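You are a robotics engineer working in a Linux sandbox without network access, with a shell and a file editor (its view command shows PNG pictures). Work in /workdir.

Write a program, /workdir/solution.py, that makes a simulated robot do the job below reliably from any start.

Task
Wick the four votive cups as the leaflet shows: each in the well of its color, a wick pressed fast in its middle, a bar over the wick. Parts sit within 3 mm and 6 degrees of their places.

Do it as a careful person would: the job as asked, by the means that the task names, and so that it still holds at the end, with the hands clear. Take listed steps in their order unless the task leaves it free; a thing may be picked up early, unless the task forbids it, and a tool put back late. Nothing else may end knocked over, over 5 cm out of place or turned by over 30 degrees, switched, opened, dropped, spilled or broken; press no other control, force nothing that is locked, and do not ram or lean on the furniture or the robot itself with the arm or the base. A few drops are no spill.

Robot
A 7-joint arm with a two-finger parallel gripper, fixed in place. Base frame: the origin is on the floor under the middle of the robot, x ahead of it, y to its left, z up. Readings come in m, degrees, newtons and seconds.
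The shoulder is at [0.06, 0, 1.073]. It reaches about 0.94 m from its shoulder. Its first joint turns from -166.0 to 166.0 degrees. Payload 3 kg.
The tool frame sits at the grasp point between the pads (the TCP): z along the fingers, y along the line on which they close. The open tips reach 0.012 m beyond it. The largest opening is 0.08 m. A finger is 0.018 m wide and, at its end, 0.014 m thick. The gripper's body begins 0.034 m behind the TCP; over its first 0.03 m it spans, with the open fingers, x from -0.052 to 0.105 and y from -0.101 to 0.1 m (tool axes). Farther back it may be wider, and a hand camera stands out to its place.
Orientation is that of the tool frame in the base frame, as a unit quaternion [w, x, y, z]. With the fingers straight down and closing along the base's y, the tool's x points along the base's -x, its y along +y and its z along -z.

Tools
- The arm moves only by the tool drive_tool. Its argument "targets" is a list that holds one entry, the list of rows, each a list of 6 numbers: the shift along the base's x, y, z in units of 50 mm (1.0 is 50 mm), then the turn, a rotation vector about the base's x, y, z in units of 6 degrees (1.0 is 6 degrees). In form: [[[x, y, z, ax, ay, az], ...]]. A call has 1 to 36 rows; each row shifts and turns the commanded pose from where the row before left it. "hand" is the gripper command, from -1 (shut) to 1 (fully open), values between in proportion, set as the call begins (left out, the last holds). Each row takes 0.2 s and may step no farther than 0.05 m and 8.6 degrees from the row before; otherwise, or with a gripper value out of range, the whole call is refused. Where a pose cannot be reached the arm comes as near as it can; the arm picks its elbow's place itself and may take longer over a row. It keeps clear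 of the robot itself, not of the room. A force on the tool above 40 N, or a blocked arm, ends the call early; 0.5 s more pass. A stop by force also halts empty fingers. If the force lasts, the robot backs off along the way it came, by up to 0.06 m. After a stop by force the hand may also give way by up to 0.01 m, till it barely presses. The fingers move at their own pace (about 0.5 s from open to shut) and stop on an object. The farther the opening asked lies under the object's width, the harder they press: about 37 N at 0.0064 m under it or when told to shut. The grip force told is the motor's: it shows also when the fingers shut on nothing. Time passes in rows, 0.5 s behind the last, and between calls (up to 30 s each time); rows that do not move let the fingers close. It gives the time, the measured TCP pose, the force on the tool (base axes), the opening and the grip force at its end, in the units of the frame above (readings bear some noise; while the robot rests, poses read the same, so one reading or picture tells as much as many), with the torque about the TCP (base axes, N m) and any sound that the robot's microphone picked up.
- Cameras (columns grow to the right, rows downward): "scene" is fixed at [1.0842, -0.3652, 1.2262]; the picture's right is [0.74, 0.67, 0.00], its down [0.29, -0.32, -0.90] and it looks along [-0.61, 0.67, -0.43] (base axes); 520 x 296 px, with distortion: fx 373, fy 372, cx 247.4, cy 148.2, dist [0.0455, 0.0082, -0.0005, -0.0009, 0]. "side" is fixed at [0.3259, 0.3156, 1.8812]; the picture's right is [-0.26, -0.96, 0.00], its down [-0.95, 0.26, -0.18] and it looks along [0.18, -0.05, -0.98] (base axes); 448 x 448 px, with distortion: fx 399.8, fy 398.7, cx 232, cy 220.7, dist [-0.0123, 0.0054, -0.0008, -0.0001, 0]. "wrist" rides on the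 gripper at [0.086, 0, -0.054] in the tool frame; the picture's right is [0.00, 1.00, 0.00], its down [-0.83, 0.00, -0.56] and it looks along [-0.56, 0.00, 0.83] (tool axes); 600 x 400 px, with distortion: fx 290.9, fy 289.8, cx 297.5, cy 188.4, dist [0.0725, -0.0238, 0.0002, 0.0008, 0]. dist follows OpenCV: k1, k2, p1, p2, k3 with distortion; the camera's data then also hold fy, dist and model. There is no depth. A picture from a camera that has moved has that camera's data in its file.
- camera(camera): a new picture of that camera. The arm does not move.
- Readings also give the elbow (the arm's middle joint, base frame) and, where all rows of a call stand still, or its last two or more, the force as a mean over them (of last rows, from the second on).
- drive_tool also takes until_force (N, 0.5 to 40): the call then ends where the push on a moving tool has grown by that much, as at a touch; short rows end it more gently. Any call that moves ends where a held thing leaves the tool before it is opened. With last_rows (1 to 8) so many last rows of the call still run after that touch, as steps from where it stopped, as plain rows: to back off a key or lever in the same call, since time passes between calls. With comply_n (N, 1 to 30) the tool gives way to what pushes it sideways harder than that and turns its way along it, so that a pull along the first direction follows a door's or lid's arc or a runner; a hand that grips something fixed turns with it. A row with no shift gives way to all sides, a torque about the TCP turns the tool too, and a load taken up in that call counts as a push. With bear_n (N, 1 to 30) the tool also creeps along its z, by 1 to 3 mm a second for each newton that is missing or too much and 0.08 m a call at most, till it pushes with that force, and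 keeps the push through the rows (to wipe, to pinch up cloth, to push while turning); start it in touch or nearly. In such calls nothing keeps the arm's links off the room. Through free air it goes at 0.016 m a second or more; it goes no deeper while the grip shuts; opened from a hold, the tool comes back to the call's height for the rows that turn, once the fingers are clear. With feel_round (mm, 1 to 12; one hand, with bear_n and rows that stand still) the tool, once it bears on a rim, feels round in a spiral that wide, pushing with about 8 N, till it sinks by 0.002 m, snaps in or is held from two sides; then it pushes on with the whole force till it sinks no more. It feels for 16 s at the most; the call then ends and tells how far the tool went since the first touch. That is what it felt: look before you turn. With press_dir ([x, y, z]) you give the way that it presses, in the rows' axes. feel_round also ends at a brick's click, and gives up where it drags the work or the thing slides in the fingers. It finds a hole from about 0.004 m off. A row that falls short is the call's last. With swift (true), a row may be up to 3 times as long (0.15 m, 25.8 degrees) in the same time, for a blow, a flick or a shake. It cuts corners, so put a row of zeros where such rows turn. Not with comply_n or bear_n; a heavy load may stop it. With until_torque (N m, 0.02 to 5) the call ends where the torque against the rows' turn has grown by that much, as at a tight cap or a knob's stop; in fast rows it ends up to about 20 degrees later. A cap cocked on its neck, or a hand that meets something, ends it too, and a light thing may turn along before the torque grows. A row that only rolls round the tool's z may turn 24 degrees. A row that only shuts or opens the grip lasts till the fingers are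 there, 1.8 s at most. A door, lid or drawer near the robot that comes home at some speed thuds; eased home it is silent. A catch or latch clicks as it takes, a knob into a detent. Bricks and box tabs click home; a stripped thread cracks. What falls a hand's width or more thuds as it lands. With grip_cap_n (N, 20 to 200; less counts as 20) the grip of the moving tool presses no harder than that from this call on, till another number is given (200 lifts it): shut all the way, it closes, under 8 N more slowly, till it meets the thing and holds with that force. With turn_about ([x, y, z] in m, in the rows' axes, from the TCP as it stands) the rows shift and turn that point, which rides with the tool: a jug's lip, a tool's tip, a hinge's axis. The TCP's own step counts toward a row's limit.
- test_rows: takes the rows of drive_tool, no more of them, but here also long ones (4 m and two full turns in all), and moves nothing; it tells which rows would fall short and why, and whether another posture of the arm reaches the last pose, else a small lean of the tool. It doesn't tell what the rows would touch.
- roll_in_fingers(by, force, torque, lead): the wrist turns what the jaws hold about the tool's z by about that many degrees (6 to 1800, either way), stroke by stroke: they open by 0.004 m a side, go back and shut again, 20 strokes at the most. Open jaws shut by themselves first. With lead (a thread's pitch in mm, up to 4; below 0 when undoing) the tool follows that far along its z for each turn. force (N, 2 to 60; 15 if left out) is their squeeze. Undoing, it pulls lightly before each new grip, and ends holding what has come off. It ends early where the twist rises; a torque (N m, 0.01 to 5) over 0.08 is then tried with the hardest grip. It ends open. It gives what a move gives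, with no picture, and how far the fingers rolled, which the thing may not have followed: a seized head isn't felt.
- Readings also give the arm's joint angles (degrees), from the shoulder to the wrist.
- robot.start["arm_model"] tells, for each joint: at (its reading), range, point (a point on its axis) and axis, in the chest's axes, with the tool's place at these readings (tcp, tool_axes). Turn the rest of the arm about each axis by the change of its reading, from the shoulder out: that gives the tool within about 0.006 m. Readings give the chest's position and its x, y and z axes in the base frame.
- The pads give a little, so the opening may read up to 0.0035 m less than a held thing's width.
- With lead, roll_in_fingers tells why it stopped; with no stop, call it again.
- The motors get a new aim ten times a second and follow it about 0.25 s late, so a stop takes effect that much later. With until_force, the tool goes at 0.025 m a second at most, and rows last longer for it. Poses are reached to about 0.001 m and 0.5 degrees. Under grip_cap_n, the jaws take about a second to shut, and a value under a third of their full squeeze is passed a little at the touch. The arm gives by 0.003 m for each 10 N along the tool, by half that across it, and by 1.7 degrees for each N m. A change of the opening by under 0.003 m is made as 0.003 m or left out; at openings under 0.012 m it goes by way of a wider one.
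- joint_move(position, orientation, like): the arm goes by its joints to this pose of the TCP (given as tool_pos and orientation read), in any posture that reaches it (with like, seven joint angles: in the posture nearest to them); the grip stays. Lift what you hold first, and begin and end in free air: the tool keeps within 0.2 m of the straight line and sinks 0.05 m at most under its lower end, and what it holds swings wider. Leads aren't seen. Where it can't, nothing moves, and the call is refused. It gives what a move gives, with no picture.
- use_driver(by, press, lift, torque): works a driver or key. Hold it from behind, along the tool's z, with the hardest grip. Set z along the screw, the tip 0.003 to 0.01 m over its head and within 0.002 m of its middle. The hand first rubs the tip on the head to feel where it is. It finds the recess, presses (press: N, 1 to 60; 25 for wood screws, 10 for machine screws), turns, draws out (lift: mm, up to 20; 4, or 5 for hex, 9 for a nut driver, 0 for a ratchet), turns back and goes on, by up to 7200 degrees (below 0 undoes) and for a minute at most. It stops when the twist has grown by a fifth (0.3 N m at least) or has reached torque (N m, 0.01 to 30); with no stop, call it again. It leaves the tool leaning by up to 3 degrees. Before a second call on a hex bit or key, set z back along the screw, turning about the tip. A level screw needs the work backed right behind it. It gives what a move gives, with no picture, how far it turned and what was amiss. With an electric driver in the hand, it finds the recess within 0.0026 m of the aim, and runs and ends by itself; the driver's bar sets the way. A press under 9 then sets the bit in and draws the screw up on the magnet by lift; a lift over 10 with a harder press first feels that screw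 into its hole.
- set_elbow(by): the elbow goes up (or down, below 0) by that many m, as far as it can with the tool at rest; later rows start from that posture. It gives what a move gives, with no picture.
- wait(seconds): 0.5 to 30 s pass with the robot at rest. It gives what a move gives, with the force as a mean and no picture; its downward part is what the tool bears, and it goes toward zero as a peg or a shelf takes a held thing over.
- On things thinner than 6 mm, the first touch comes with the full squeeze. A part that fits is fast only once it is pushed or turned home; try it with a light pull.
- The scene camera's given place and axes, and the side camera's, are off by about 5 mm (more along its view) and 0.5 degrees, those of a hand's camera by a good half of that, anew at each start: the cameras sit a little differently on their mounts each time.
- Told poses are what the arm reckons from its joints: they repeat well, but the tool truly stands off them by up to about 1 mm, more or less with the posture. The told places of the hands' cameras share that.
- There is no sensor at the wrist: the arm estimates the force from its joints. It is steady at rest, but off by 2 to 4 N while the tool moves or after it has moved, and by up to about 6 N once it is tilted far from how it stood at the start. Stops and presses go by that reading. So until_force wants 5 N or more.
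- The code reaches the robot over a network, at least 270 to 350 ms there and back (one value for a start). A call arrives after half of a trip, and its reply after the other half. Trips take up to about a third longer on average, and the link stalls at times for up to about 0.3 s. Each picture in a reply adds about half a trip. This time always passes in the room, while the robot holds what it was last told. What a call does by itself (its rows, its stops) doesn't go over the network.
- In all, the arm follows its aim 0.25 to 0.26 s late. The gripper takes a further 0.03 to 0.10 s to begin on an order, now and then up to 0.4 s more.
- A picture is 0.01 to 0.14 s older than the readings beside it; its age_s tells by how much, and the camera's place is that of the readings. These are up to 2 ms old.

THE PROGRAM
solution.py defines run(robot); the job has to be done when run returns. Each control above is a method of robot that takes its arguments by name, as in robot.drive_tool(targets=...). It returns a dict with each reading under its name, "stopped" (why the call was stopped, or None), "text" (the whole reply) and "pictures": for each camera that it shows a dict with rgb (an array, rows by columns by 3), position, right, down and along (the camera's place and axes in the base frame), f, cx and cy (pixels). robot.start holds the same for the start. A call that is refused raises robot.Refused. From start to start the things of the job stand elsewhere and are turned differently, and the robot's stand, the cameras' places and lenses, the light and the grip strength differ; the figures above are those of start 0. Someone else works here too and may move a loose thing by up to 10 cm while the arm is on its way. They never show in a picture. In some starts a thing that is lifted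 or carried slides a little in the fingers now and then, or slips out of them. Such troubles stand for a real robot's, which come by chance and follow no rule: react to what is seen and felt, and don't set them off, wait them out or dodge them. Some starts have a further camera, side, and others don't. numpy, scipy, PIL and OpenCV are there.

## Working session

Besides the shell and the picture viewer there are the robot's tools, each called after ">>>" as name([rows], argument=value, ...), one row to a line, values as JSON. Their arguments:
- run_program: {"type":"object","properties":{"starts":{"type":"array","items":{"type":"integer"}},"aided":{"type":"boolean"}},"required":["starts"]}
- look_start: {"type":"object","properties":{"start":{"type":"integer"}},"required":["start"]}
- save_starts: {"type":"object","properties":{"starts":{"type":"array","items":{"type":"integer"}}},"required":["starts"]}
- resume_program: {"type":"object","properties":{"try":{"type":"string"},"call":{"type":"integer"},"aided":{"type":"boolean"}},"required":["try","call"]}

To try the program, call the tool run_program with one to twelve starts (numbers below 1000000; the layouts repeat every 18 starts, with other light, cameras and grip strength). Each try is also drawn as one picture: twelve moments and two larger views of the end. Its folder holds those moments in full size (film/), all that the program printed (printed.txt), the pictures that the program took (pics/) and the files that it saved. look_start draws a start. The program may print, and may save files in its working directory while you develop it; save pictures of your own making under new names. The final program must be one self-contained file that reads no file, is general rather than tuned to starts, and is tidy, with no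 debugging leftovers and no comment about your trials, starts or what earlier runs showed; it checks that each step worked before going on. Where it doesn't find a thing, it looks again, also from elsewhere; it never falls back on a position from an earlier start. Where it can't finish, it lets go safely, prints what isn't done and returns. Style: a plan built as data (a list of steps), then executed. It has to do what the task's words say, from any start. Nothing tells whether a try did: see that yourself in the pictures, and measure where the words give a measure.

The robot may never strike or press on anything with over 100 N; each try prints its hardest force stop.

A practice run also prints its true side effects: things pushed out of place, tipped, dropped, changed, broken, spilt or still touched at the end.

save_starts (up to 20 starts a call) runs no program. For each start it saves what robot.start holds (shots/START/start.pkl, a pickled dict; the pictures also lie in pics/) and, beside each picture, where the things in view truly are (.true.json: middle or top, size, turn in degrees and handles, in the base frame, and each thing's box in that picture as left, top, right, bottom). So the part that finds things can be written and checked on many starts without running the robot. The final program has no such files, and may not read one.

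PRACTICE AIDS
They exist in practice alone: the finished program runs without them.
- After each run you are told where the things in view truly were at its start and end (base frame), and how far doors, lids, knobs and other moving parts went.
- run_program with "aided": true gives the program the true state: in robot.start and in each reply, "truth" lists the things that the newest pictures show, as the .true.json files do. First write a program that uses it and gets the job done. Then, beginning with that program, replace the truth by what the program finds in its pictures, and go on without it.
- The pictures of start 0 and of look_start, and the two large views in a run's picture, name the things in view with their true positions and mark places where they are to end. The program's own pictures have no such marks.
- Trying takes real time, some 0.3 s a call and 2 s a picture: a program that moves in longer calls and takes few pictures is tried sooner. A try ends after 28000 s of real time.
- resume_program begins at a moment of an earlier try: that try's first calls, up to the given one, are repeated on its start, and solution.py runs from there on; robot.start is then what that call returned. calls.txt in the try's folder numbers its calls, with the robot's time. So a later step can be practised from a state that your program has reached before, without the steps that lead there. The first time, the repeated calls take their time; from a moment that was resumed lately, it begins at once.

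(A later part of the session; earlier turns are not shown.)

```bash
cd /workdir && cat src/b_job.py | sed -n 1,480p
```

```text
# ------------------------------------------------------------------------------------------------------------- the arm

CRUISE = 0.925
UPPER_ARM, FOREARM, FOREARM_KINK, FULL_STRETCH = 0.3266, 0.3928, 12, 0.712
WRIST_TURN, LEAST_BEND, WRIST_RADIUS = (-105, 195), 2, 0.065


class Setback(Exception):
    """A step went wrong, in a way that another attempt may mend."""


def stance_at(place, heading, tilt=0.0):
    """Where and how the hand stands: x, y, z, the way that its camera side faces away from, its fingers' tilt."""
    return np.array([place[0], place[1], place[2], heading, tilt])


def tool_axes(stance):
    return turn([0, 0, stance[3]]) @ turn([0, -stance[4], 0]) @ np.diag([-1.0, 1, -1])


def backed_off(stance, distance):
    return stance_at(stance[:3] - distance * tool_axes(stance)[:, 2], *stance[3:])


def raised(stance, z):
    return stance_at([*stance[:2], max(z, stance[2])], *stance[3:])


def azimuth(place):
    return bearing(place[:3] - SHOULDER)


def around(radius, angle, z):
    return level(SHOULDER) + radius * unit(angle) + z * UP


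def heading_at(place, heading):
    """The heading, counted the way round that the wrist can turn at this place."""
    return wrap(heading, azimuth(place) + np.mean(WRIST_TURN))


def wrist_of(stance):
    """The middle of the arm's wrist, and that of the forearm's cheek beside it."""
    fingers = tool_axes(stance)[:, 2]
    root = stance[:3] - 0.21 * fingers
    aside = np.cross(root - SHOULDER, fingers)
    aside /= np.linalg.norm(aside)
    return root - 0.088 * np.cross(fingers, aside) + np.outer([0, 0.07], aside)


def reachable(stance):
    """Whether the arm gets there with its elbow up and its wrist bent the usual way."""
    wrist = wrist_of(stance)[0] - SHOULDER
    stretch = np.linalg.norm(wrist)
    if not (0.25 < stretch < FULL_STRETCH and WRIST_TURN[0] <= stance[3] - azimuth(stance) <= WRIST_TURN[1]):
        return False
    at_wrist = np.arccos((stretch ** 2 + FOREARM ** 2 - UPPER_ARM ** 2) / (2 * FOREARM * stretch))
    dip = np.degrees(at_wrist - np.arcsin(wrist[2] / stretch)) + FOREARM_KINK
    ahead, aside = stance[4] * unit(stance[3] - bearing(wrist))[:2]
    return 90 - dip - ahead + 0.4 * abs(aside) > LEAST_BEND


def sweep(start, goal, step=0.045):
    """Stances from start to goal, swinging round the robot."""
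    ends = np.array([[apart(s, SHOULDER), azimuth(s), *s[2:]] for s in (start, goal)])
    change = ends[1] - ends[0]
    length = np.linalg.norm([change[0], np.radians(change[1]) * ends[:, 0].max(), change[2]])
    count = int(max(length / step, np.hypot(*change[3:]) / 7)) + 1
    return [stance_at(around(*values[:3]), *values[3:]) for values in np.linspace(*ends, count + 1)[1:]]


def hand_boxes(opening):
    """Middles and half sizes of boxes that enclose the hand, and its fingers unless the opening is None."""
    boxes = [[(-0.052, -0.101, -0.064), (0.105, 0.101, -0.034)],
             [(-0.06, -0.101, -0.13), (0.11, 0.101, -0.064)],
             [(-0.07, -0.07, -0.27), (0.07, 0.07, -0.13)]]
    for side in () if opening is None else (-1, 1):
        gap = side * opening / 2
        boxes += [[(-0.009, gap, -0.007), (0.009, gap + side * 0.014, 0.012)],
                  [(-0.013, gap, -0.034), (0.013, gap + side * 0.026, -0.007)]]
    boxes = np.array(boxes)
    return boxes.mean(1), np.abs(boxes[:, 1] - boxes[:, 0]) / 2


def headroom(stance):
    """The gap between the hand's body and the table."""
    upward, (middles, halves) = tool_axes(stance)[2], hand_boxes(None)
    return stance[2] + (middles @ upward - halves @ np.abs(upward)).min() - TABLE


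def clearance(stance, opening, points):
    """The least gap that the hand and the wrist leave to the points and to the table."""
    wrist, (middles, halves) = wrist_of(stance), hand_boxes(opening)
    local = (points - stance[:3]) @ tool_axes(stance)
    to_hand = np.linalg.norm(np.maximum(np.abs(local[:, None] - middles) - halves, 0), axis=-1)
    to_wrist = np.r_[np.linalg.norm(points[:, None] - wrist, axis=-1).ravel(), wrist[:, 2] - TABLE]
    return float(min(to_hand.min(initial=1.0), to_wrist.min() - WRIST_RADIUS, headroom(stance)))


class Arm:
    def __init__(self, robot):
        self.robot, self.reading = robot, robot.start

    @property
    def place(self):
        return np.array(self.reading["tool_pos"])

    @property
    def axes(self):
        return Rotation.from_quat(np.roll(self.reading["orientation"], -1)).as_matrix()

    @property
    def stance(self):
        heading, fingers = heading_at(self.place, bearing(self.axes[:, 1]) - 90), self.axes[:, 2]
        return stance_at(self.place, heading, np.degrees(np.arctan2(fingers @ unit(heading), -fingers[2])))

    @property
    def opening(self):
        return self.reading["opening"]

    @property
    def push(self):
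        return self.reading["force"][2]

    def drive(self, moves, rest=1, opening=None, **options):
        """Run moves (shift, turn), then rest for some rows. Tells whether all of them ran."""
        rows = []
        for shift, twist in moves:
            count = int(max(np.linalg.norm(shift) / 0.049, np.linalg.norm(twist) / 8.5)) + 1
            rows += [(np.r_[shift / 0.05, twist / 6] / count).tolist()] * count
        rows += [[0.0] * 6] * rest
        if opening is not None:
            options["hand"] = float(opening / 0.04 - 1)
        for first in range(0, len(rows), 36):
            self.reading = self.robot.drive_tool(targets=[rows[first:first + 36]], **options)
            if self.reading["stopped"]:
                return False
        return True

    def follow(self, stances, opening=None):
        """Go through the stances in free air. Tells whether the last one was reached."""
        places = [self.place] + [stance[:3] for stance in stances]
        axes = [self.axes] + [tool_axes(stance) for stance in stances]
        twists = [Rotation.from_matrix(b @ a.T).as_rotvec(degrees=True) for a, b in zip(axes, axes[1:])]
        self.drive(zip(np.diff(places, axis=0), twists), opening=opening)
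        askew = np.degrees(Rotation.from_matrix(axes[-1] @ self.axes.T).magnitude())
        return np.linalg.norm(places[-1] - self.place) < 0.004 and askew < 2

    def shift(self, by, step=0.01, **options):
        count = int(np.linalg.norm(by) / step) + 1
        return self.drive([(by / count, np.zeros(3))] * count, **options)

    def ease(self, by):
        """Shift slowly and stop at a touch. Tells whether the way was free."""
        return self.shift(by, 0.003, until_force=6)

    def rise(self, z):
        if self.place[2] < z - 0.002:
            self.shift((z - self.place[2]) * UP, 0.02)

    def grip(self, opening, force=200):
        self.drive([], rest=3 if force == 200 else 7, opening=opening, grip_cap_n=force)

    def feel_in(self, force, radius):
        self.drive([], rest=2, bear_n=force, feel_round=radius)

    @property
    def contorted(self):
        joints = self.reading["joint angles"]
        return abs(joints[2]) > 70 or abs(joints[4]) > 120

    def regroup(self):
        """Go up and, if the joints find a way, into the plain posture."""
        self.rise(1.0)
        for radius, z, swing in ((0.5, 1.05, 0), (0.45, 1.15, 0), (0.55, 1.1, -15), (0.55, 1.1, 15), (0.4, 1.05, -30)):
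            angle = float(np.clip(azimuth(self.place), -120, 120)) + swing
            stance = stance_at(around(radius, angle, z), angle)
            orientation = np.roll(Rotation.from_matrix(tool_axes(stance)).as_quat(), 1)
            with contextlib.suppress(self.robot.Refused):
                self.reading = self.robot.joint_move(position=stance[:3].tolist(), orientation=orientation.tolist(),
                                                     like=[angle, 0, 0, 120, 0, 60, 0])
                return

    def picture(self):
        return self.robot.camera(camera="wrist")["pictures"]["wrist"]


# ------------------------------------------------------------------------------------------------------ taking a thing

GRIP_HEIGHT = {"cup": -0.012, "wick": 0.067, "bar": 0.0055}
LOOK_DISTANCE, LAST_LOOK_DISTANCE = 0.1, 0.035
LEAST_GAP, EASY_GAP = 0.004, 0.014
# For each fallen rest: where the fingers may hold the part, and how far short of the next rest it may be let go.
RIGHTING = {("cup", 90): ([(0, 0.003, -0.016)], 24),
            ("wick", 97): ([(0, 0, 0.045), (0, 0, 0.058)], 16),
            ("bar", 90): ([(0, 0.008, -0.001), (0, 0.013, -0.001)], 24),
            ("bar", 180): ([(0, 0.004, -0.016)], 24)}
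JAWS = {"cup": (0.076, 2 * CUP_RADIUS), "wick": (0.026, WICK_WIDTH), "bar": (0.08, BAR_LENGTH)}


@dataclass
class Grip:
    """A way to take a part, at the point hold of its own frame.

    An apt grip gets the job on: an upright part can be placed with it, a fallen one be righted by tipping the hand.
    With any other grip the part is first set down where it lies handier. A skew grip turns a bar as it closes.
    """
    turned: float
    tilt: float
    hold: tuple
    opening: float
    width: float
    cost: float
    apt: bool = False
    tipping: float = 0
    skew: float = 0

    def stance(self, part):
        place = carry(self.hold, part.pose)
        fingertips = np.abs(unit(self.tilt)) @ [0.012, 0.009, 0]
        place[2] = max(place[2], part.floor + fingertips + 0.0012)
        return stance_at(place, heading_at(place, part.pose[3] + self.turned + self.skew), self.tilt)

    def release(self, part, spot, yaw):
        """The stance in which the part touches the table at the spot, and the part as it then comes to rest."""
        tipped = Part(part.kind, resting(part.kind, spot, TABLE, yaw, part.lean - abs(self.tipping)))
        place = carry((self.stance(part)[:3] - part.pose[:3]) @ axes_of(part.pose), tipped.pose)
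        return (stance_at(place, heading_at(place, yaw + self.turned), self.tilt + self.tipping),
                Part(part.kind, resting(part.kind, spot, TABLE, yaw, tipped.lean), 0.9, part.colour))


def upright_grips(kind):
    height = GRIP_HEIGHT[kind]
    if kind == "bar":
        tilts = (0, -10, 10, -20, 18, -25, 24, -30, -38, -44)
        grips = [Grip(side, tilt, (along, 0, height), 0.034 + 1.2e-5 * skew ** 2, BAR_WIDTH,
                      abs(tilt) + 1.5 * abs(skew) + 800 * abs(along), not (skew or tilt or along), skew=skew)
                 for side in (0, 180) for skew in (0, -10, 10, -20, 20, -30, 30, -40, 40, -50, 50) for tilt in tilts
                 for along in (0, -0.012, 0.012, -0.024, 0.024)]
        return grips + [Grip(side, tilt, (0, 0, height), *JAWS[kind], 45 + abs(tilt))
                        for side in (90, 270) for tilt in tilts]
    tilts = (0, 10, -10, 20, -20, 30, -30) + (38, -38, 45, -45) * (kind == "wick")
    return [Grip(turned, tilt, (0, 0, height), *JAWS[kind], abs(tilt), tilt == 0)
            for turned in range(0, 360, 15) for tilt in tilts]


def fallen_grips(kind, lean):
    """Grips that close along the axis about which the part is righted, and some that only move it."""
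    holds, most_short = RIGHTING[kind, lean]
    part, grips = Part(kind, resting(kind, UP, TABLE, 0, lean)), []
    for (turned, way), tilt, hold in itertools.product(((90, -1), (270, 1)), range(-48, 31, 6), holds):
        grips.append(Grip(turned, tilt, hold, *JAWS[kind], 150 + abs(tilt)))
        for short in range(0, most_short + 1, 4):
            grip = Grip(turned, tilt, hold, *JAWS[kind], 0, True, way * (min(lean, 97 if kind == "wick" else 90) - short))
            drop = max(LEAST_GAP + 0.001 - headroom(grip.release(part, UP, 0)[0]), 0)
            grip.cost = 2 * short + 4000 * drop + 0.2 * abs(tilt + grip.tipping)
            if drop < 0.012:
                grips.append(grip)
    if kind == "bar":
        grips += [Grip(side, tilt, (along, 0, MIDDLE[kind]), 0.04, BAR_WIDTH, 160 + abs(tilt) + abs(skew), skew=skew)
                  for side in (0, 180) for skew in (0, -20, 20) for tilt in (0, 15, -15, -30, -42)
                  for along in (0, -0.012, 0.012)]
    return grips


@functools.cache
def grips_for(kind, lean):
    return fallen_grips(kind, lean) if lean else upright_grips(kind)


def way_gap(stance, opening, part, obstacles):
    """The hand's least gap to other things while it comes to this stance at the part, or leaves it."""
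    way = [backed_off(stance, distance) for distance in (0, 0.03, 0.06, LOOK_DISTANCE)] + [raised(stance, stance[2] + 0.03)]
    if not all(map(reachable, way)) or clearance(stance, None, part.surface()) < LEAST_GAP:
        return 0.0
    near = obstacles[np.linalg.norm(obstacles - stance[:3], axis=1) < 0.42]
    return min(clearance(step, opening, near) for step in way)


def best_grip(part, obstacles, apt_only=False):
    """The handiest grip that keeps clear of the obstacles, and its cost."""
    def effort(grip):
        heading = heading_at(part.pose, part.pose[3] + grip.turned + grip.skew)
        return grip.cost + 30 * (not grip.apt) + abs(heading - azimuth(part.pose)) / 30

    best = (None, np.inf)
    for grip in sorted((grip for grip in grips_for(part.kind, part.lean) if grip.apt or not apt_only), key=effort):
        if effort(grip) >= best[1]:
            break
        gap = way_gap(grip.stance(part), grip.opening, part, obstacles)
        cost = effort(grip) + 6000 * max(EASY_GAP - gap, 0) + 200 * max(0.03 - gap, 0)
        if gap >= LEAST_GAP and cost < best[1]:
            best = grip, cost
    return best


# ------------------------------------------------------------------------------------------------------------- the job

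STANDING = {"cup": [0.003, 0.003, 0.0005, 0, 0.3, 0.3],
            "wick": [0.003, 0.003, 0.0003, 0, 0.5, 0.5],
            "bar": [0.003, 0.003, 0.0003, 3, 0, 0],
            "plate": [0.003, 0.003, 0.0003, 1, 0, 0]}
FREE = [0.003, 0.003, 0.003, 3, 2, 2]
SEATED = {"cup": [0.003, 0.003, 0.001, 0, 1, 1], "bar": [0.003, 0.003, 0.001, 3, 1, 1]}
HELD = {"cup": ("held cup", [0.003, 0.003, 0.003, 0, 2, 2], (0.003, 0.001, 0.007), (0,)),
        "wick": ("wick", [0.0007, 0.001, 0.005, 0, 0.5, 0.5], (0.001, 0.001, 0.012), (0,)),
        "bar": ("bar", FREE, (0.004, 0.001, 0.005), (0, -2.5, 2.5))}
GOOD_FIT = 0.4
RELEASE = {"cup": 0.066, "wick": 0.016, "bar": 0.023}
WICK_TIP = IN_PLACE["wick"] + WICK_HEIGHT
PRESS_FORCES = (1.2, 1.2, 2, 1.2, 2, 1.2, 3, 1.2, 2, 5)


class Job:
    def __init__(self, robot):
        self.arm = Arm(robot)
        self.mount = np.zeros(6)
        self.plate = self.leaflet = None
        self.slots, self.loose, self.table_marks = {}, [], None
        self.placed, self.pressed = {colour: {} for colour in COLOURS}, set()
        self.held = self.held_grip = None
        self.dropped = set()

    # Knowing where things are

    def look(self):
        return View(self.arm.picture(), self.mount, self.arm.opening)

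    def look_from(self, stance):
        self.travel(stance)
        return self.look()

    def fixtures(self):
        """The plate, the leaflet and whatever is in place on the plate."""
        return [part for part in (self.plate, self.leaflet) if part] + \
               [part for parts in self.placed.values() for part in parts.values()]

    def obstacles(self, but=None):
        """Points on all known things but this part and what it rests on."""
        points = np.concatenate([part.surface() for part in self.fixtures() + self.loose
                                 if but is None or part is self.plate or apart(part.middle, but.middle) > 0.01])
        return points if but is None else points[points[:, 2] > but.floor + 0.001]

    def on_plate(self, place, margin=0.0):
        local = (place - self.plate.pose[:3]) @ axes_of(self.plate.pose)
        return bool(np.all(np.abs(local[:2]) < np.array([PLATE_LENGTH, PLATE_WIDTH]) / 2 + margin))

    def well(self, colour):
        return carry([self.slots[colour], WELL_ASIDE, 0], self.plate.pose)

    def still_loose(self, kind, colour=None):
        """How many parts of this kind should lie about."""
        unplaced = sum(kind not in self.placed[name] for name in ([colour] if colour else COLOURS))
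        return unplaced - bool(self.held and (self.held.kind, self.held.colour) == (kind, colour))

    def known(self, kind, colour=None):
        return [part for part in self.loose if (part.kind, part.colour) == (kind, colour)]

    def missing(self):
        wanted = [("cup", colour) for colour in COLOURS] + [("wick", None), ("bar", None)]
        return [key for key in wanted
                if sum(not part.misses and part.score > 0.75 for part in self.known(*key)) < self.still_loose(*key)]

    def take_stock(self, view):
        """Bring the list of parts that stand on the table up to date with what the view shows."""
        off_plate = view.without(*[part.surface() for part in self.fixtures()])
        cups = [cup for cup in find_cups(view) if not self.on_plate(cup.middle, 0.02)]
        on_wood = off_plate.without(*[cup.surface() for cup in cups])
        sightings = cups + [part for part in find_wicks(view) + find_bars(view) if on_wood.shows(part.pose[:3])[0]]
        standing = [part for part in self.loose if not part.lean and part.floor < TABLE + 0.005]
        for part in standing:
            part.misses += bool((off_plate if part.kind == "cup" else on_wood).shows(part.surface()).all())
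        for seen in sightings:
            seen.seen_from = float(np.linalg.norm(seen.pose[:3] - view.place))
            twin = self.twin_of(seen)
            if twin is None:
                self.loose.append(seen)
            elif twin in standing:
                if seen.seen_from < twin.seen_from or apart(twin.pose, seen.pose) > 0.005:
                    seen.pose[3] = wrap(seen.pose[3], twin.pose[3], 180)
                    twin.pose, twin.seen_from = seen.pose, seen.seen_from
                if seen.score > twin.score:
                    twin.score, twin.colour = seen.score, seen.colour
                twin.misses = 0
        for key in {(part.kind, part.colour) for part in self.loose}:
            surplus = sorted(self.known(*key), key=lambda part: (part.misses, -part.score))[self.still_loose(*key):]
            self.loose = [part for part in self.loose if not (part in surplus and part.misses)]

    def twin_of(self, seen):
        return next((part for part in self.loose if part.kind == seen.kind and apart(part.middle, seen.middle) < 0.014), None)

    def look_for_dropped(self, view, kind, colour):
        """Add what the view shows of such parts that lie on the table or the plate, any way up."""
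        sure = [part for part in self.fixtures() + self.loose if part is not self.plate and not part.misses]
        view = view.without(*[part.surface() for part in sure if part.score > 0.75])
        for floor, free in ((TABLE, view.without(self.plate.surface())), (PLATE_TOP, view)):
            for seen in find_dropped(free, kind, colour, floor):
                twin = self.twin_of(seen)
                if self.on_plate(seen.middle) != (floor == PLATE_TOP) or twin and twin.score > seen.score:
                    continue
                if twin:
                    self.loose.remove(twin)
                self.loose.append(seen)

    def search(self, near):
        """Look from more and more places, beginning near there, till no part is missing."""
        angles = azimuth(self.plate.pose) + np.arange(-60, 61, 15)
        stances = [stance_at(around(radius, angle, z), angle, tilt) for angle in angles[np.abs(angles) < 135]
                   for radius, z, tilt in ((0.52, 1.05, -22), (0.64, 1.0, -8))]
        stances = [stance for stance in stances if clearance(stance, 0.08, self.leaflet.surface()) > 0.04]
        stances.sort(key=lambda stance: apart(stance, near))
        for stance in stances:
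            if not self.missing():
                return
            view = self.look_from(stance)
            self.take_stock(view)
            for key in self.dropped.intersection(self.missing()):
                self.look_for_dropped(view, *key)
        self.dropped.update(self.missing())

    def track_plate(self, view):
        """Measure the plate anew in this view, and move what stands on it along. Tells whether it was there."""
        view = view.without(*[part.surface() for parts in self.placed.values() for part in parts.values()])
        pose, quality = measure("plate", view, self.plate.pose, STANDING["plate"])
        if quality > 0.6:
            self.move_plate(pose)
        return quality > 0.6

    def move_plate(self, pose):
        for parts in self.placed.values():
            for part in parts.values():
                part.pose[:2] = carry((part.pose[:3] - self.plate.pose[:3]) @ axes_of(self.plate.pose), pose)[:2]
                part.pose[3] += wrap(pose[3] - self.plate.pose[3])
        self.plate.pose = pose

    def find_plate_again(self):
        middle = azimuth(self.plate.pose)
        for angle in middle + np.array([0, -15, 15, -30, 30]):
            view = self.look_from(stance_at(around(0.56, angle, 1.06), angle, -22))
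            pose, score = find_plate(view)
            if score > 0.3:
                self.move_plate(measure("plate", view, pose, STANDING["plate"])[0])
                return
        raise Setback("the plate is not to be seen")

    # Getting about

    def route(self, goal):
        """Stances that lead to the goal: up, across by a way that clears the leaflet, and down."""
        start, height, step = self.arm.stance, CRUISE, 0.045
        if self.held:
            step = 0.022
        if self.ready():
            height = WICK_TIP + 0.015 + self.arm.place[2] - self.hidden()[0][:, 2].min()
        ends = over_start, over_goal = raised(start, height), raised(goal, height)
        for radius in (None, 0.68, 0.62, 0.54, 0.46):
            inner = [stance_at(around(min(radius, apart(end, SHOULDER)), azimuth(end), end[2]), end[3])
                     for end in ends if radius]
            way = [over_start, *inner, over_goal]
            across = [stance for a, b in zip(way, way[1:]) for stance in sweep(a, b, step)]
            gaps = [clearance(stance, 0.08, self.leaflet.surface()) if self.leaflet else 1 for stance in [over_start] + across]
            if min(gaps) > min(0.035, gaps[0] - 0.002, gaps[-1] - 0.002) and all(map(reachable, across[1:-1])):
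                break
        return sweep(start, over_start, 0.65 * step) + across + sweep(over_goal, goal, 0.55 * step)

    def travel(self, goal, opening=None):
        if self.arm.contorted and not self.held:
            self.arm.regroup()
        for _ in range(2):
            arrived = self.arm.follow(self.route(goal), opening)
            self.check_hold()
            if arrived:
                return
            self.arm.regroup()
        raise Setback("the arm does not get where it should")

    def ready(self):
        """Whether a part is held in such a way that it can be placed."""
```

```bash
cd /workdir && cat src/b_job.py | sed -n 480,960p
```

```text
        """Whether a part is held in such a way that it can be placed."""
        return bool(self.held and self.held_grip.apt and not self.held.lean)

    def check_hold(self):
        """Give up a part that has slipped out; over a well, it is taken to have fallen into it."""
        if self.held and self.arm.opening < self.held_grip.width / 4:
            kind = self.held.kind
            self.dropped.add((kind, self.held.colour))
            for colour in COLOURS:
                if self.held and kind not in self.placed[colour] and apart(self.well(colour), self.arm.place) < 0.008:
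                    self.let_go(colour)
            self.held = None
            raise Setback(f"the {kind} slipped out of the fingers")

    def held_pose(self):
        """Where the held part is if it has not slid."""
        stance = self.arm.stance
        yaw = stance[3] if self.held.kind == "bar" else 0
        return pose_at(stance, stance[2] - GRIP_HEIGHT[self.held.kind], yaw)

    def hidden(self):
        """The body that blocks the camera's sight, if one is held."""
        return [carry(SURFACES[self.held.kind] * 1.15, self.held_pose())] if self.held else []

    # Fetching a part

    def choose(self, kind, colour):
        if (kind, colour) in self.missing():
            doubtful = sorted(self.known(kind, colour), key=lambda part: (-part.misses, part.score))
            self.search(doubtful[0].pose if doubtful else self.arm.place)
        options = [(part, *best_grip(part, self.obstacles(part))) for part in self.known(kind, colour)]
        options = [option for option in options if option[1]]
        if not options:
            raise Setback(f"there is no {kind} that the hand can get at")
        return min(options, key=lambda option: option[2] + 200 * (option[0].misses + max(0.8 - option[0].score, 0)))[:2]

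    def confirm(self, part, view):
        """Measure a loose part closely. Tells whether it is still where it was."""
        in_front = [other.surface() for other in self.fixtures() + self.loose if other is not part
                    and other.kind == "cup" and apart(other.pose, view.place) < apart(part.pose, view.place) - 0.01]
        pose, quality = measure(part.kind, view.without(*in_front), part.pose, FALLEN if part.lean else STANDING[part.kind])
        if quality > GOOD_FIT:
            part.pose[[0, 1, 3]], part.seen_from = pose[[0, 1, 3]], float(np.linalg.norm(pose[:3] - view.place))
        return quality > GOOD_FIT

    def rests_otherwise(self, part, view):
        """Whether a close view shows the part to rest another way up than was thought; if so, that is noted."""
        if (part.kind, part.colour) not in self.dropped:
            return False
        pose, quality = recognise(part.kind, view, part.middle, part.floor, part.pose[3] + np.array([0, 180]))
        otherwise = quality > 0.6 and axes_of(pose)[:, 2] @ axes_of(part.pose)[:, 2] < 0.5
        if otherwise:
            part.pose = pose
        return otherwise

    def approach(self, part, grip):
        """Bring the open fingers round the part, looking on the way. Tells whether it is between them."""
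        self.travel(backed_off(grip.stance(part), LOOK_DISTANCE), grip.opening)
        view = self.look()
        self.take_stock(view)
        if part not in self.loose or self.rests_otherwise(part, view):
            return False
        if not self.confirm(part, view):
            part.misses += 1
            if part.misses > 3:
                self.loose.remove(part)
            return False
        part.misses, part.score = 0, max(part.score, 0.8)
        if way_gap(grip.stance(part), grip.opening, part, self.obstacles(part)) < LEAST_GAP:
            return False
        between = self.arm.follow(sweep(self.arm.stance, backed_off(grip.stance(part), LAST_LOOK_DISTANCE), 0.015))
        between = between and self.confirm(part, self.look())
        if between:
            self.arm.shift(level(backed_off(grip.stance(part), LAST_LOOK_DISTANCE)[:3] - self.arm.place))
            between = self.arm.ease(grip.stance(part)[:3] - self.arm.place) and self.confirm(part, self.look())
        if between and apart(grip.stance(part), self.arm.place) < 0.0025:
            return True
        self.back_away(grip.stance(part))
        return False

    def back_away(self, stance):
        fingers = tool_axes(stance)[:, 2]
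        self.arm.shift(((stance[:3] - self.arm.place) @ fingers - LOOK_DISTANCE) * fingers, 0.015)

    def pick_up(self, part, grip):
        """Close on the part and lift it. Tells whether it is held."""
        self.arm.grip(0)
        if not grip.width / 4 < self.arm.opening < grip.width + 0.003:
            self.arm.grip(grip.opening)
            self.back_away(grip.stance(part))
            return False
        self.loose.remove(part)
        self.held, self.held_grip = part, grip
        self.arm.shift(0.02 * UP, 0.007, rest=0)
        self.check_hold()
        return True

    def free_spot(self):
        """The stance that sets the held part down where it is easy to take again, and the part as it rests there."""
        part, grip, obstacles = self.held, self.held_grip, self.obstacles()
        table = Delaunay(np.r_[self.table_marks, self.plate.surface()][:, :2])
        spots = np.array([around(radius, angle, 0) for radius in np.arange(0.45, 0.73, 0.03) for angle in range(-30, 131, 3)])
        spots = [spot for spot in spots[table.find_simplex(spots[:, :2]) >= 0]
                 if np.linalg.norm(obstacles[:, :2] - spot[:2], axis=1).min() > 0.06]
        spots.sort(key=lambda spot: apart(spot, part.pose) + 3 * min(apart(spot, mark) for mark in self.table_marks))
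        for margin, spot, twist in itertools.product((0.03, EASY_GAP), spots, sorted(range(-150, 181, 30), key=abs)):
            stance, laid = grip.release(part, spot, part.pose[3] + azimuth(spot) - azimuth(part.pose) + twist)
            stance[2] += max(LEAST_GAP + 0.001 - headroom(stance), 0)
            unhindered = min(margin, clearance(stance, None, laid.surface()) - 0.001)
            if way_gap(stance, grip.opening, laid, obstacles) >= max(unhindered, LEAST_GAP) \
                    and best_grip(laid, obstacles, apt_only=True)[1] < (90 if laid.lean else 6):
                return stance, laid
        return grip.stance(part), part

    def set_down(self):
        """Put the held part on a free place of the table, or else back where it was, and leave it there."""
        stance, laid = self.free_spot()
        self.travel(raised(stance, stance[2] + 0.02))
        self.arm.ease(stance[:3] + 0.001 * UP - self.arm.place)
        self.held = None
        self.arm.grip(self.held_grip.opening)
        self.back_away(stance)
        self.loose.append(laid)

    def fetch(self, kind, colour=None):
        """End up holding such a part, ready to be placed."""
        for _ in range(12):
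            if self.ready() and (self.held.kind, self.held.colour) == (kind, colour):
                return
            if self.held:
                self.set_down()
            part, grip = self.choose(kind, colour)
            if self.approach(part, grip):
                self.pick_up(part, grip)
        raise Setback(f"no {kind} could be picked up")

    # Working over a well

    def station(self, colour, z):
        """The hand's stance over a well, with its fingers closing along the plate."""
        well = self.well(colour)
        stances = [stance_at([*well[:2], 0.815], heading_at(well, self.plate.pose[3] + side)) for side in (-90, 90)]
        best = min(stances, key=lambda stance: abs(stance[3] - azimuth(well)) + 1000 * (not reachable(stance))
                   + 10000 * max(0.025 - clearance(stance, 0.03, self.leaflet.surface()), 0))
        return raised(best, z)

    def bring(self, colour, z):
        """Carry the held part to its well from beside the plate, not over the other cups."""
        across = unit(self.plate.pose[3] + 90)
        side = np.sign((self.arm.place - self.plate.pose[:3]) @ across)
        beside = self.station(colour, z) + np.r_[(0.1 * side - WELL_ASIDE) * across, 0, 0]
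        if apart(self.arm.place, self.well(colour)) > 0.12 and reachable(beside) \
                and clearance(beside, 0.03, self.leaflet.surface()) > 0.035:
            self.travel(beside)
        self.hover(colour, z)

    def hover(self, colour, z):
        """Go over a well and make sure of the plate; gives the view from there."""
        for _ in range(3):
            view = self.look_from(self.station(colour, z))
            if not self.track_plate(view.without(*self.hidden())):
                self.find_plate_again()
            elif apart(self.well(colour), self.arm.place) < 0.004:
                return view
        raise Setback("the plate does not stay put")

    def measure_held(self, view):
        """Where the held part truly is; it may have slid or swung in the fingers."""
        kind, spread, search, leans = HELD[self.held.kind]
        pose, quality = measure(kind, view, [self.held_pose() + [0, 0, 0, 0, 0, lean] for lean in leans], spread, search)
        if quality < GOOD_FIT:
            self.arm.rise(CRUISE)
            self.check_hold()
            kind = self.held.kind
            self.set_down()
            raise Setback(f"the {kind} does not sit right in the fingers")
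        return pose

    def without_bar(self, colour, view):
        return view.without(*[part.surface() for part in self.placed[colour].values() if part.kind == "bar"])

    def measure_rim(self, colour, view):
        pose, quality = measure("rim", self.without_bar(colour, view), pose_at(self.well(colour), SEATED_RIM),
                                STANDING["cup"], (0.003, 0.003, 0))
        if quality < GOOD_FIT:
            raise Setback(f"the {colour} cup does not show in its well")
        return pose

    def line_up(self, miss_in, tolerance):
        """Get the held part upright and over its aim; miss_in(view, held pose) tells what is left to go."""
        for _ in range(5):
            view = self.look()
            pose = self.measure_held(view)
            miss = level(miss_in(view.without(carry(SURFACES[self.held.kind], pose)), pose))
            righting = np.degrees(np.cross(axes_of(pose)[:, 2], UP))
            if self.held.kind != "wick" and np.linalg.norm(righting) > 1.3:
                self.arm.drive([(np.zeros(3), righting)])
                continue
            if np.linalg.norm(miss) > tolerance / 2:
                self.arm.shift(miss, 0.004)
            if np.linalg.norm(miss) < tolerance:
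                break
        return pose

    def let_go(self, colour):
        part, self.held = self.held, None
        self.arm.grip(RELEASE[part.kind])
        part.pose = pose_at(self.well(colour), IN_PLACE[part.kind], self.arm.stance[3] * (part.kind == "bar"))
        self.placed[colour][part.kind] = part

    def stand_clear(self):
        self.arm.shift(0.03 * UP, 0.006, rest=0)

    def check_seat(self, kind, colour):
        """Make sure that a cup or a bar sits as it should; if not, it counts as loose again. Gives the view."""
        if self.held:
            self.set_down()
        part = self.placed[colour][kind]
        wanted = pose_at(self.well(colour), IN_PLACE[kind], wrap(self.plate.pose[3] + 90, part.pose[3], 180))
        for z in (0.885, 0.87):
            view = self.hover(colour, z)
            wanted[:2] = self.well(colour)[:2]
            seen = view if kind == "bar" else self.without_bar(colour, view)
            pose, quality = measure(kind, seen, wanted, SEATED[kind], (0.003, 0.003, 0))
            off = np.abs(pose - wanted)
            if quality > GOOD_FIT and np.all(off < [0.0025, 0.0025, 0.003, 5, 3, 3]):
                return view
        del self.placed[colour][kind]
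        twists = range(-40, 41, 4) if kind == "bar" else [0]
        pose, quality = measure(kind, seen, [wanted + [0, 0, 0.004, twist, 0, 0] for twist in twists], FREE, (0.012, 0.012, 0.005))
        if quality > GOOD_FIT:
            part.pose, part.score, part.misses = pose, 1.0, 0
            self.loose.append(part)
        raise Setback(f"the {kind} does not sit in its place")

    # The steps

    def survey(self):
        """Find the plate, the leaflet and the parts, and how the camera truly sits."""
        scene = self.arm.robot.start["pictures"]["scene"]
        eye, along = np.array(scene["position"]), np.array(scene["along"])
        middle = azimuth(eye + along * (TABLE - eye[2]) / along[2])
        views, angles = [], []

        def look_round(wanted):
            wanted = [angle for angle in np.clip(wanted, -125, 125) if all(abs(angle - done) > 9 for done in angles)]
            while wanted:
                angle = min(wanted[0], wanted[-1], key=lambda end: abs(end - azimuth(self.arm.place)))
                wanted = [other for other in wanted if abs(other - angle) > 9]
                views.append(self.look_from(stance_at(around(0.56, angle, 1.06), angle, -22)))
                angles.append(angle)

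        for width in (20, 50, 110):
            look_round(middle + np.arange(-width, width + 1, 20))
            plate, score = max(map(find_plate, views), key=lambda found: found[1])
            if score > 0.45:
                break
        else:
            raise Setback("the plate is not to be seen")
        look_round(azimuth(plate) + np.arange(-45, 46, 18))
        leaflet, score = find_leaflet(views, plate)
        if score < 0.5:
            raise Setback("the leaflet is not to be seen")
        self.plate, self.leaflet = Part("plate", plate), Part("leaflet", leaflet)

        views += [self.look_from(self.plate_view(twist)) for twist in (175, 90, 0, -90)]
        whole = [view for view in views if view.shows(posed(PLATE_EDGES, plate)[0]).mean() > 0.5]
        self.mount, self.plate.pose, quality = calibrate(whole, plate)
        for view in views:
            view.remount(self.mount)
        self.slots = read_labels(views, self.plate.pose)
        if quality < 0.7 or len(self.slots) < len(COLOURS):
            raise Setback("the plate's wells and labels cannot be made out")
        self.leaflet.pose = fit(lambda pose: [(view, posed(LEAFLET_EDGES, pose), 0) for view in views], leaflet,
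                                [0.006, 0.006, 0, 1, 0, 0], (7, 5, 4, 3, 2, 2))[0] - np.r_[0.004 * unit(leaflet[3] + 90), 0, 0, 0]
        for view in views:
            self.take_stock(view)
        self.search(self.arm.place)
        self.table_marks = np.array([part.pose[:3] for part in self.loose if part.score > 0.75])

    def plate_view(self, twist):
        """A stance that shows the plate to a hand turned by so much from straight out."""
        outward = azimuth(self.plate.pose)
        for inward in np.arange(0.04, 0.3, 0.02):
            for tilt in (-34, -20, -10, 0) if twist > 135 else (-20, -10, 0):
                axes = tool_axes([0, 0, 0, outward + twist, tilt])
                place = self.plate.pose[:3] - inward * unit(outward) - axes @ (CAMERA_PLACE + 0.26 * CAMERA_AXES[:, 2])
                stance = raised(stance_at(place, outward + twist, tilt), 0.93)
                if reachable(stance) and clearance(stance, 0.08, self.leaflet.surface()) > 0.04:
                    return stance
        raise Setback("there is no room to look at the plate")

    def seat_cup(self, colour):
        def miss_in(view, cup):
            self.track_plate(view)
            return self.well(colour) - carry([0, 0, -CUP_HEIGHT], cup)

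        if "cup" not in self.placed[colour]:
            self.fetch("cup", colour)
            self.bring(colour, 0.88)
            self.arm.shift(self.well(colour) + (0.014 + CUP_HEIGHT + GRIP_HEIGHT["cup"]) * UP - self.arm.place, 0.015)
            self.check_hold()
            cup = self.line_up(miss_in, 0.0008)
            seated = self.arm.place[2] + SEATED_RIM - cup[2]
            self.arm.ease((seated - 0.001 - self.arm.place[2]) * UP)
            if self.arm.place[2] > seated + 0.003:
                self.arm.feel_in(10, 4)
            self.check_hold()
            if self.arm.place[2] > seated + 0.003:
                raise Setback("the cup does not go into its well")
            self.let_go(colour)
            self.stand_clear()
        self.check_seat("cup", colour)

    def fix_wick(self, colour):
        if "wick" not in self.placed[colour]:
            self.fetch("wick")
            self.bring(colour, 0.89)
            wick = self.line_up(lambda view, wick: self.measure_rim(colour, view)[:3] - wick[:3], 0.0012)
            self.arm.shift((IN_PLACE["wick"] + 0.016 - wick[2]) * UP, 0.01)
            self.arm.ease(-0.013 * UP)
            self.let_go(colour)
            self.stand_clear()
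        self.make_fast(colour, PRESS_FORCES)
        self.pressed.add(colour)

    def make_fast(self, colour, forces):
        """Press the standing wick with one force after another, till it stands a light pull."""
        if self.held:
            self.set_down()
        self.hover(colour, 0.885)
        offset = self.wick_offset(colour)
        self.arm.shift(self.station(colour, 0.86)[:3] - self.arm.place, 0.02, opening=RELEASE["wick"])
        tip = level(self.measure_rim(colour, self.look())[:3] + offset) + WICK_TIP * UP
        fast = any(self.press_and_pull(colour, tip, force) for force in forces)
        self.stand_clear()
        if not fast:
            raise Setback("the wick does not stand a light pull")

    def press_and_pull(self, colour, tip, force):
        """Pinch the wick's tip, press, lift a little and let go. Tells whether the cup came along.

        A wick that comes up alone is drawn well off the cup's floor, so that the next press starts afresh.
        """
        self.arm.shift(tip + 0.007 * UP - self.arm.place, 0.005, rest=2)
        self.arm.grip(0, 20)
        if self.arm.opening < WICK_WIDTH / 4:
            raise Setback("the wick is not between the fingers")
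        before, height, idle = self.without_bar(colour, self.look()), self.arm.place[2], self.arm.push
        for _ in range(10):
            if self.arm.push - idle >= force:
                break
            self.arm.shift(-0.0005 * UP, rest=2)
        self.arm.shift((height + 0.004 - self.arm.place[2]) * UP)
        fast = has_risen(self.measure_rim(colour, before), before, self.without_bar(colour, self.look()))
        if not fast:
            self.arm.shift(0.01 * UP)
            self.arm.shift((height + 0.0015 - self.arm.place[2]) * UP, 0.004)
        self.arm.grip(RELEASE["wick"])
        return fast

    def wick_offset(self, colour):
        """Where the standing wick's upper end is, from its cup's middle, as seen from either side."""
        station, views, rims = self.station(colour, 0.872), [], []
        for side in (-1, 1):
            self.arm.shift(station[:3] + side * 0.04 * unit(station[3] + 90) - self.arm.place, 0.02)
            views.append(self.look().without(*self.hidden()))
            rims.append(self.measure_rim(colour, views[-1]))

        def model(offset):
            foot = (IN_PLACE["wick"] - SEATED_RIM) * UP
            rod = ROD_END if "bar" in self.placed[colour] else ROD
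            return [(view, posed(rod, np.r_[rim[:3] + foot, 0, 0, 0] + offset), WICK_WIDTH) for view, rim in zip(views, rims)]

        offset, quality = fit(model, np.zeros(6), [0.001, 0.001, 0, 0, 1.5, 1.5], (6, 4, 3, 2, 1.5, 1.5))
        if quality < GOOD_FIT:
            raise Setback(f"no wick stands upright in the {colour} cup")
        return level(carry([0, 0, WICK_HEIGHT - 0.015], offset))

    def lay_bar(self, colour):
        if "bar" not in self.placed[colour]:
            if colour not in self.pressed:
                self.fix_wick(colour)
            self.fetch("bar")
            self.bring(colour, 0.885)
            offset = self.wick_offset(colour)
            self.arm.shift(self.station(colour, 0.872)[:3] - self.arm.place, 0.02, rest=0)
            self.arm.shift(-0.011 * UP, 0.006)
            self.check_hold()
            bar = self.line_up(lambda view, bar: self.measure_rim(colour, view)[:3] + offset - carry([0, 0, -0.007], bar), 0.0005)
            seated = self.arm.place[2] + IN_PLACE["bar"] - bar[2]
            self.arm.ease((seated - self.arm.place[2]) * UP)
            self.check_hold()
            if self.arm.place[2] > seated + 0.002:
                self.pressed.discard(colour)
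                raise Setback("the bar does not go down onto the cup")
            self.let_go(colour)
            self.stand_clear()
        view = self.check_seat("bar", colour)
        if fit(lambda pose: [(view, posed(ROD_END, pose), WICK_WIDTH)], self.placed[colour]["wick"].pose,
               [0.001, 0.001, 0, 0, 0, 0])[1] < GOOD_FIT:
            raise Setback("the wick does not show above the bar")

    def review(self, colour):
        """Make sure that the wick is still fast under its bar, and that bar and cup still sit as they should."""
        self.lay_bar(colour)
        self.make_fast(colour, (0, *PRESS_FORCES))
        self.check_seat("bar", colour)
        self.check_seat("cup", colour)

    def withdraw(self):
        if self.held:
            self.set_down()
        self.arm.rise(CRUISE)
        angle = azimuth(self.arm.place)
        self.travel(stance_at(around(0.5, angle, 1.05), angle, -10), 0.08)

    def break_off(self):
        """After a setback: let go of anything that is not being carried, and get clear."""
        if not self.held and self.arm.opening < RELEASE["wick"] / 2:
            self.arm.grip(RELEASE["bar"])
        self.arm.rise(CRUISE)


# ------------------------------------------------------------------------------------------------------------ the plan

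@dataclass
class Step:
    name: str
    action: object
    arguments: tuple = ()
    needs: tuple = ()


PLAN = [
    Step("survey of the table", Job.survey),
    *[Step(f"{c} cup", Job.seat_cup, (c,), ("survey of the table",)) for c in COLOURS],
    *[Step(f"wick in the {c} cup", Job.fix_wick, (c,), (f"{c} cup",)) for c in COLOURS],
    *[Step(f"bar on the {c} cup", Job.lay_bar, (c,), (f"wick in the {c} cup",)) for c in COLOURS],
    *[Step(f"last look at the {c} cup", Job.review, (c,), (f"bar on the {c} cup",)) for c in COLOURS[::-1]],
    Step("withdrawal of the hand", Job.withdraw),
]
ATTEMPTS = 4


def run(robot):
    job, done = Job(robot), set()
    for step in PLAN:
        for _ in range(ATTEMPTS * done.issuperset(step.needs)):
            try:
                step.action(job, *step.arguments)
                done.add(step.name)
                break
            except (Setback, robot.Refused) as setback:
                print(f"{step.name}: {setback}")
                job.break_off()
    undone = [step.name for step in PLAN if step.name not in done]
    print("Not done: " + ", ".join(undone) if undone else "All four cups are wicked.")
```

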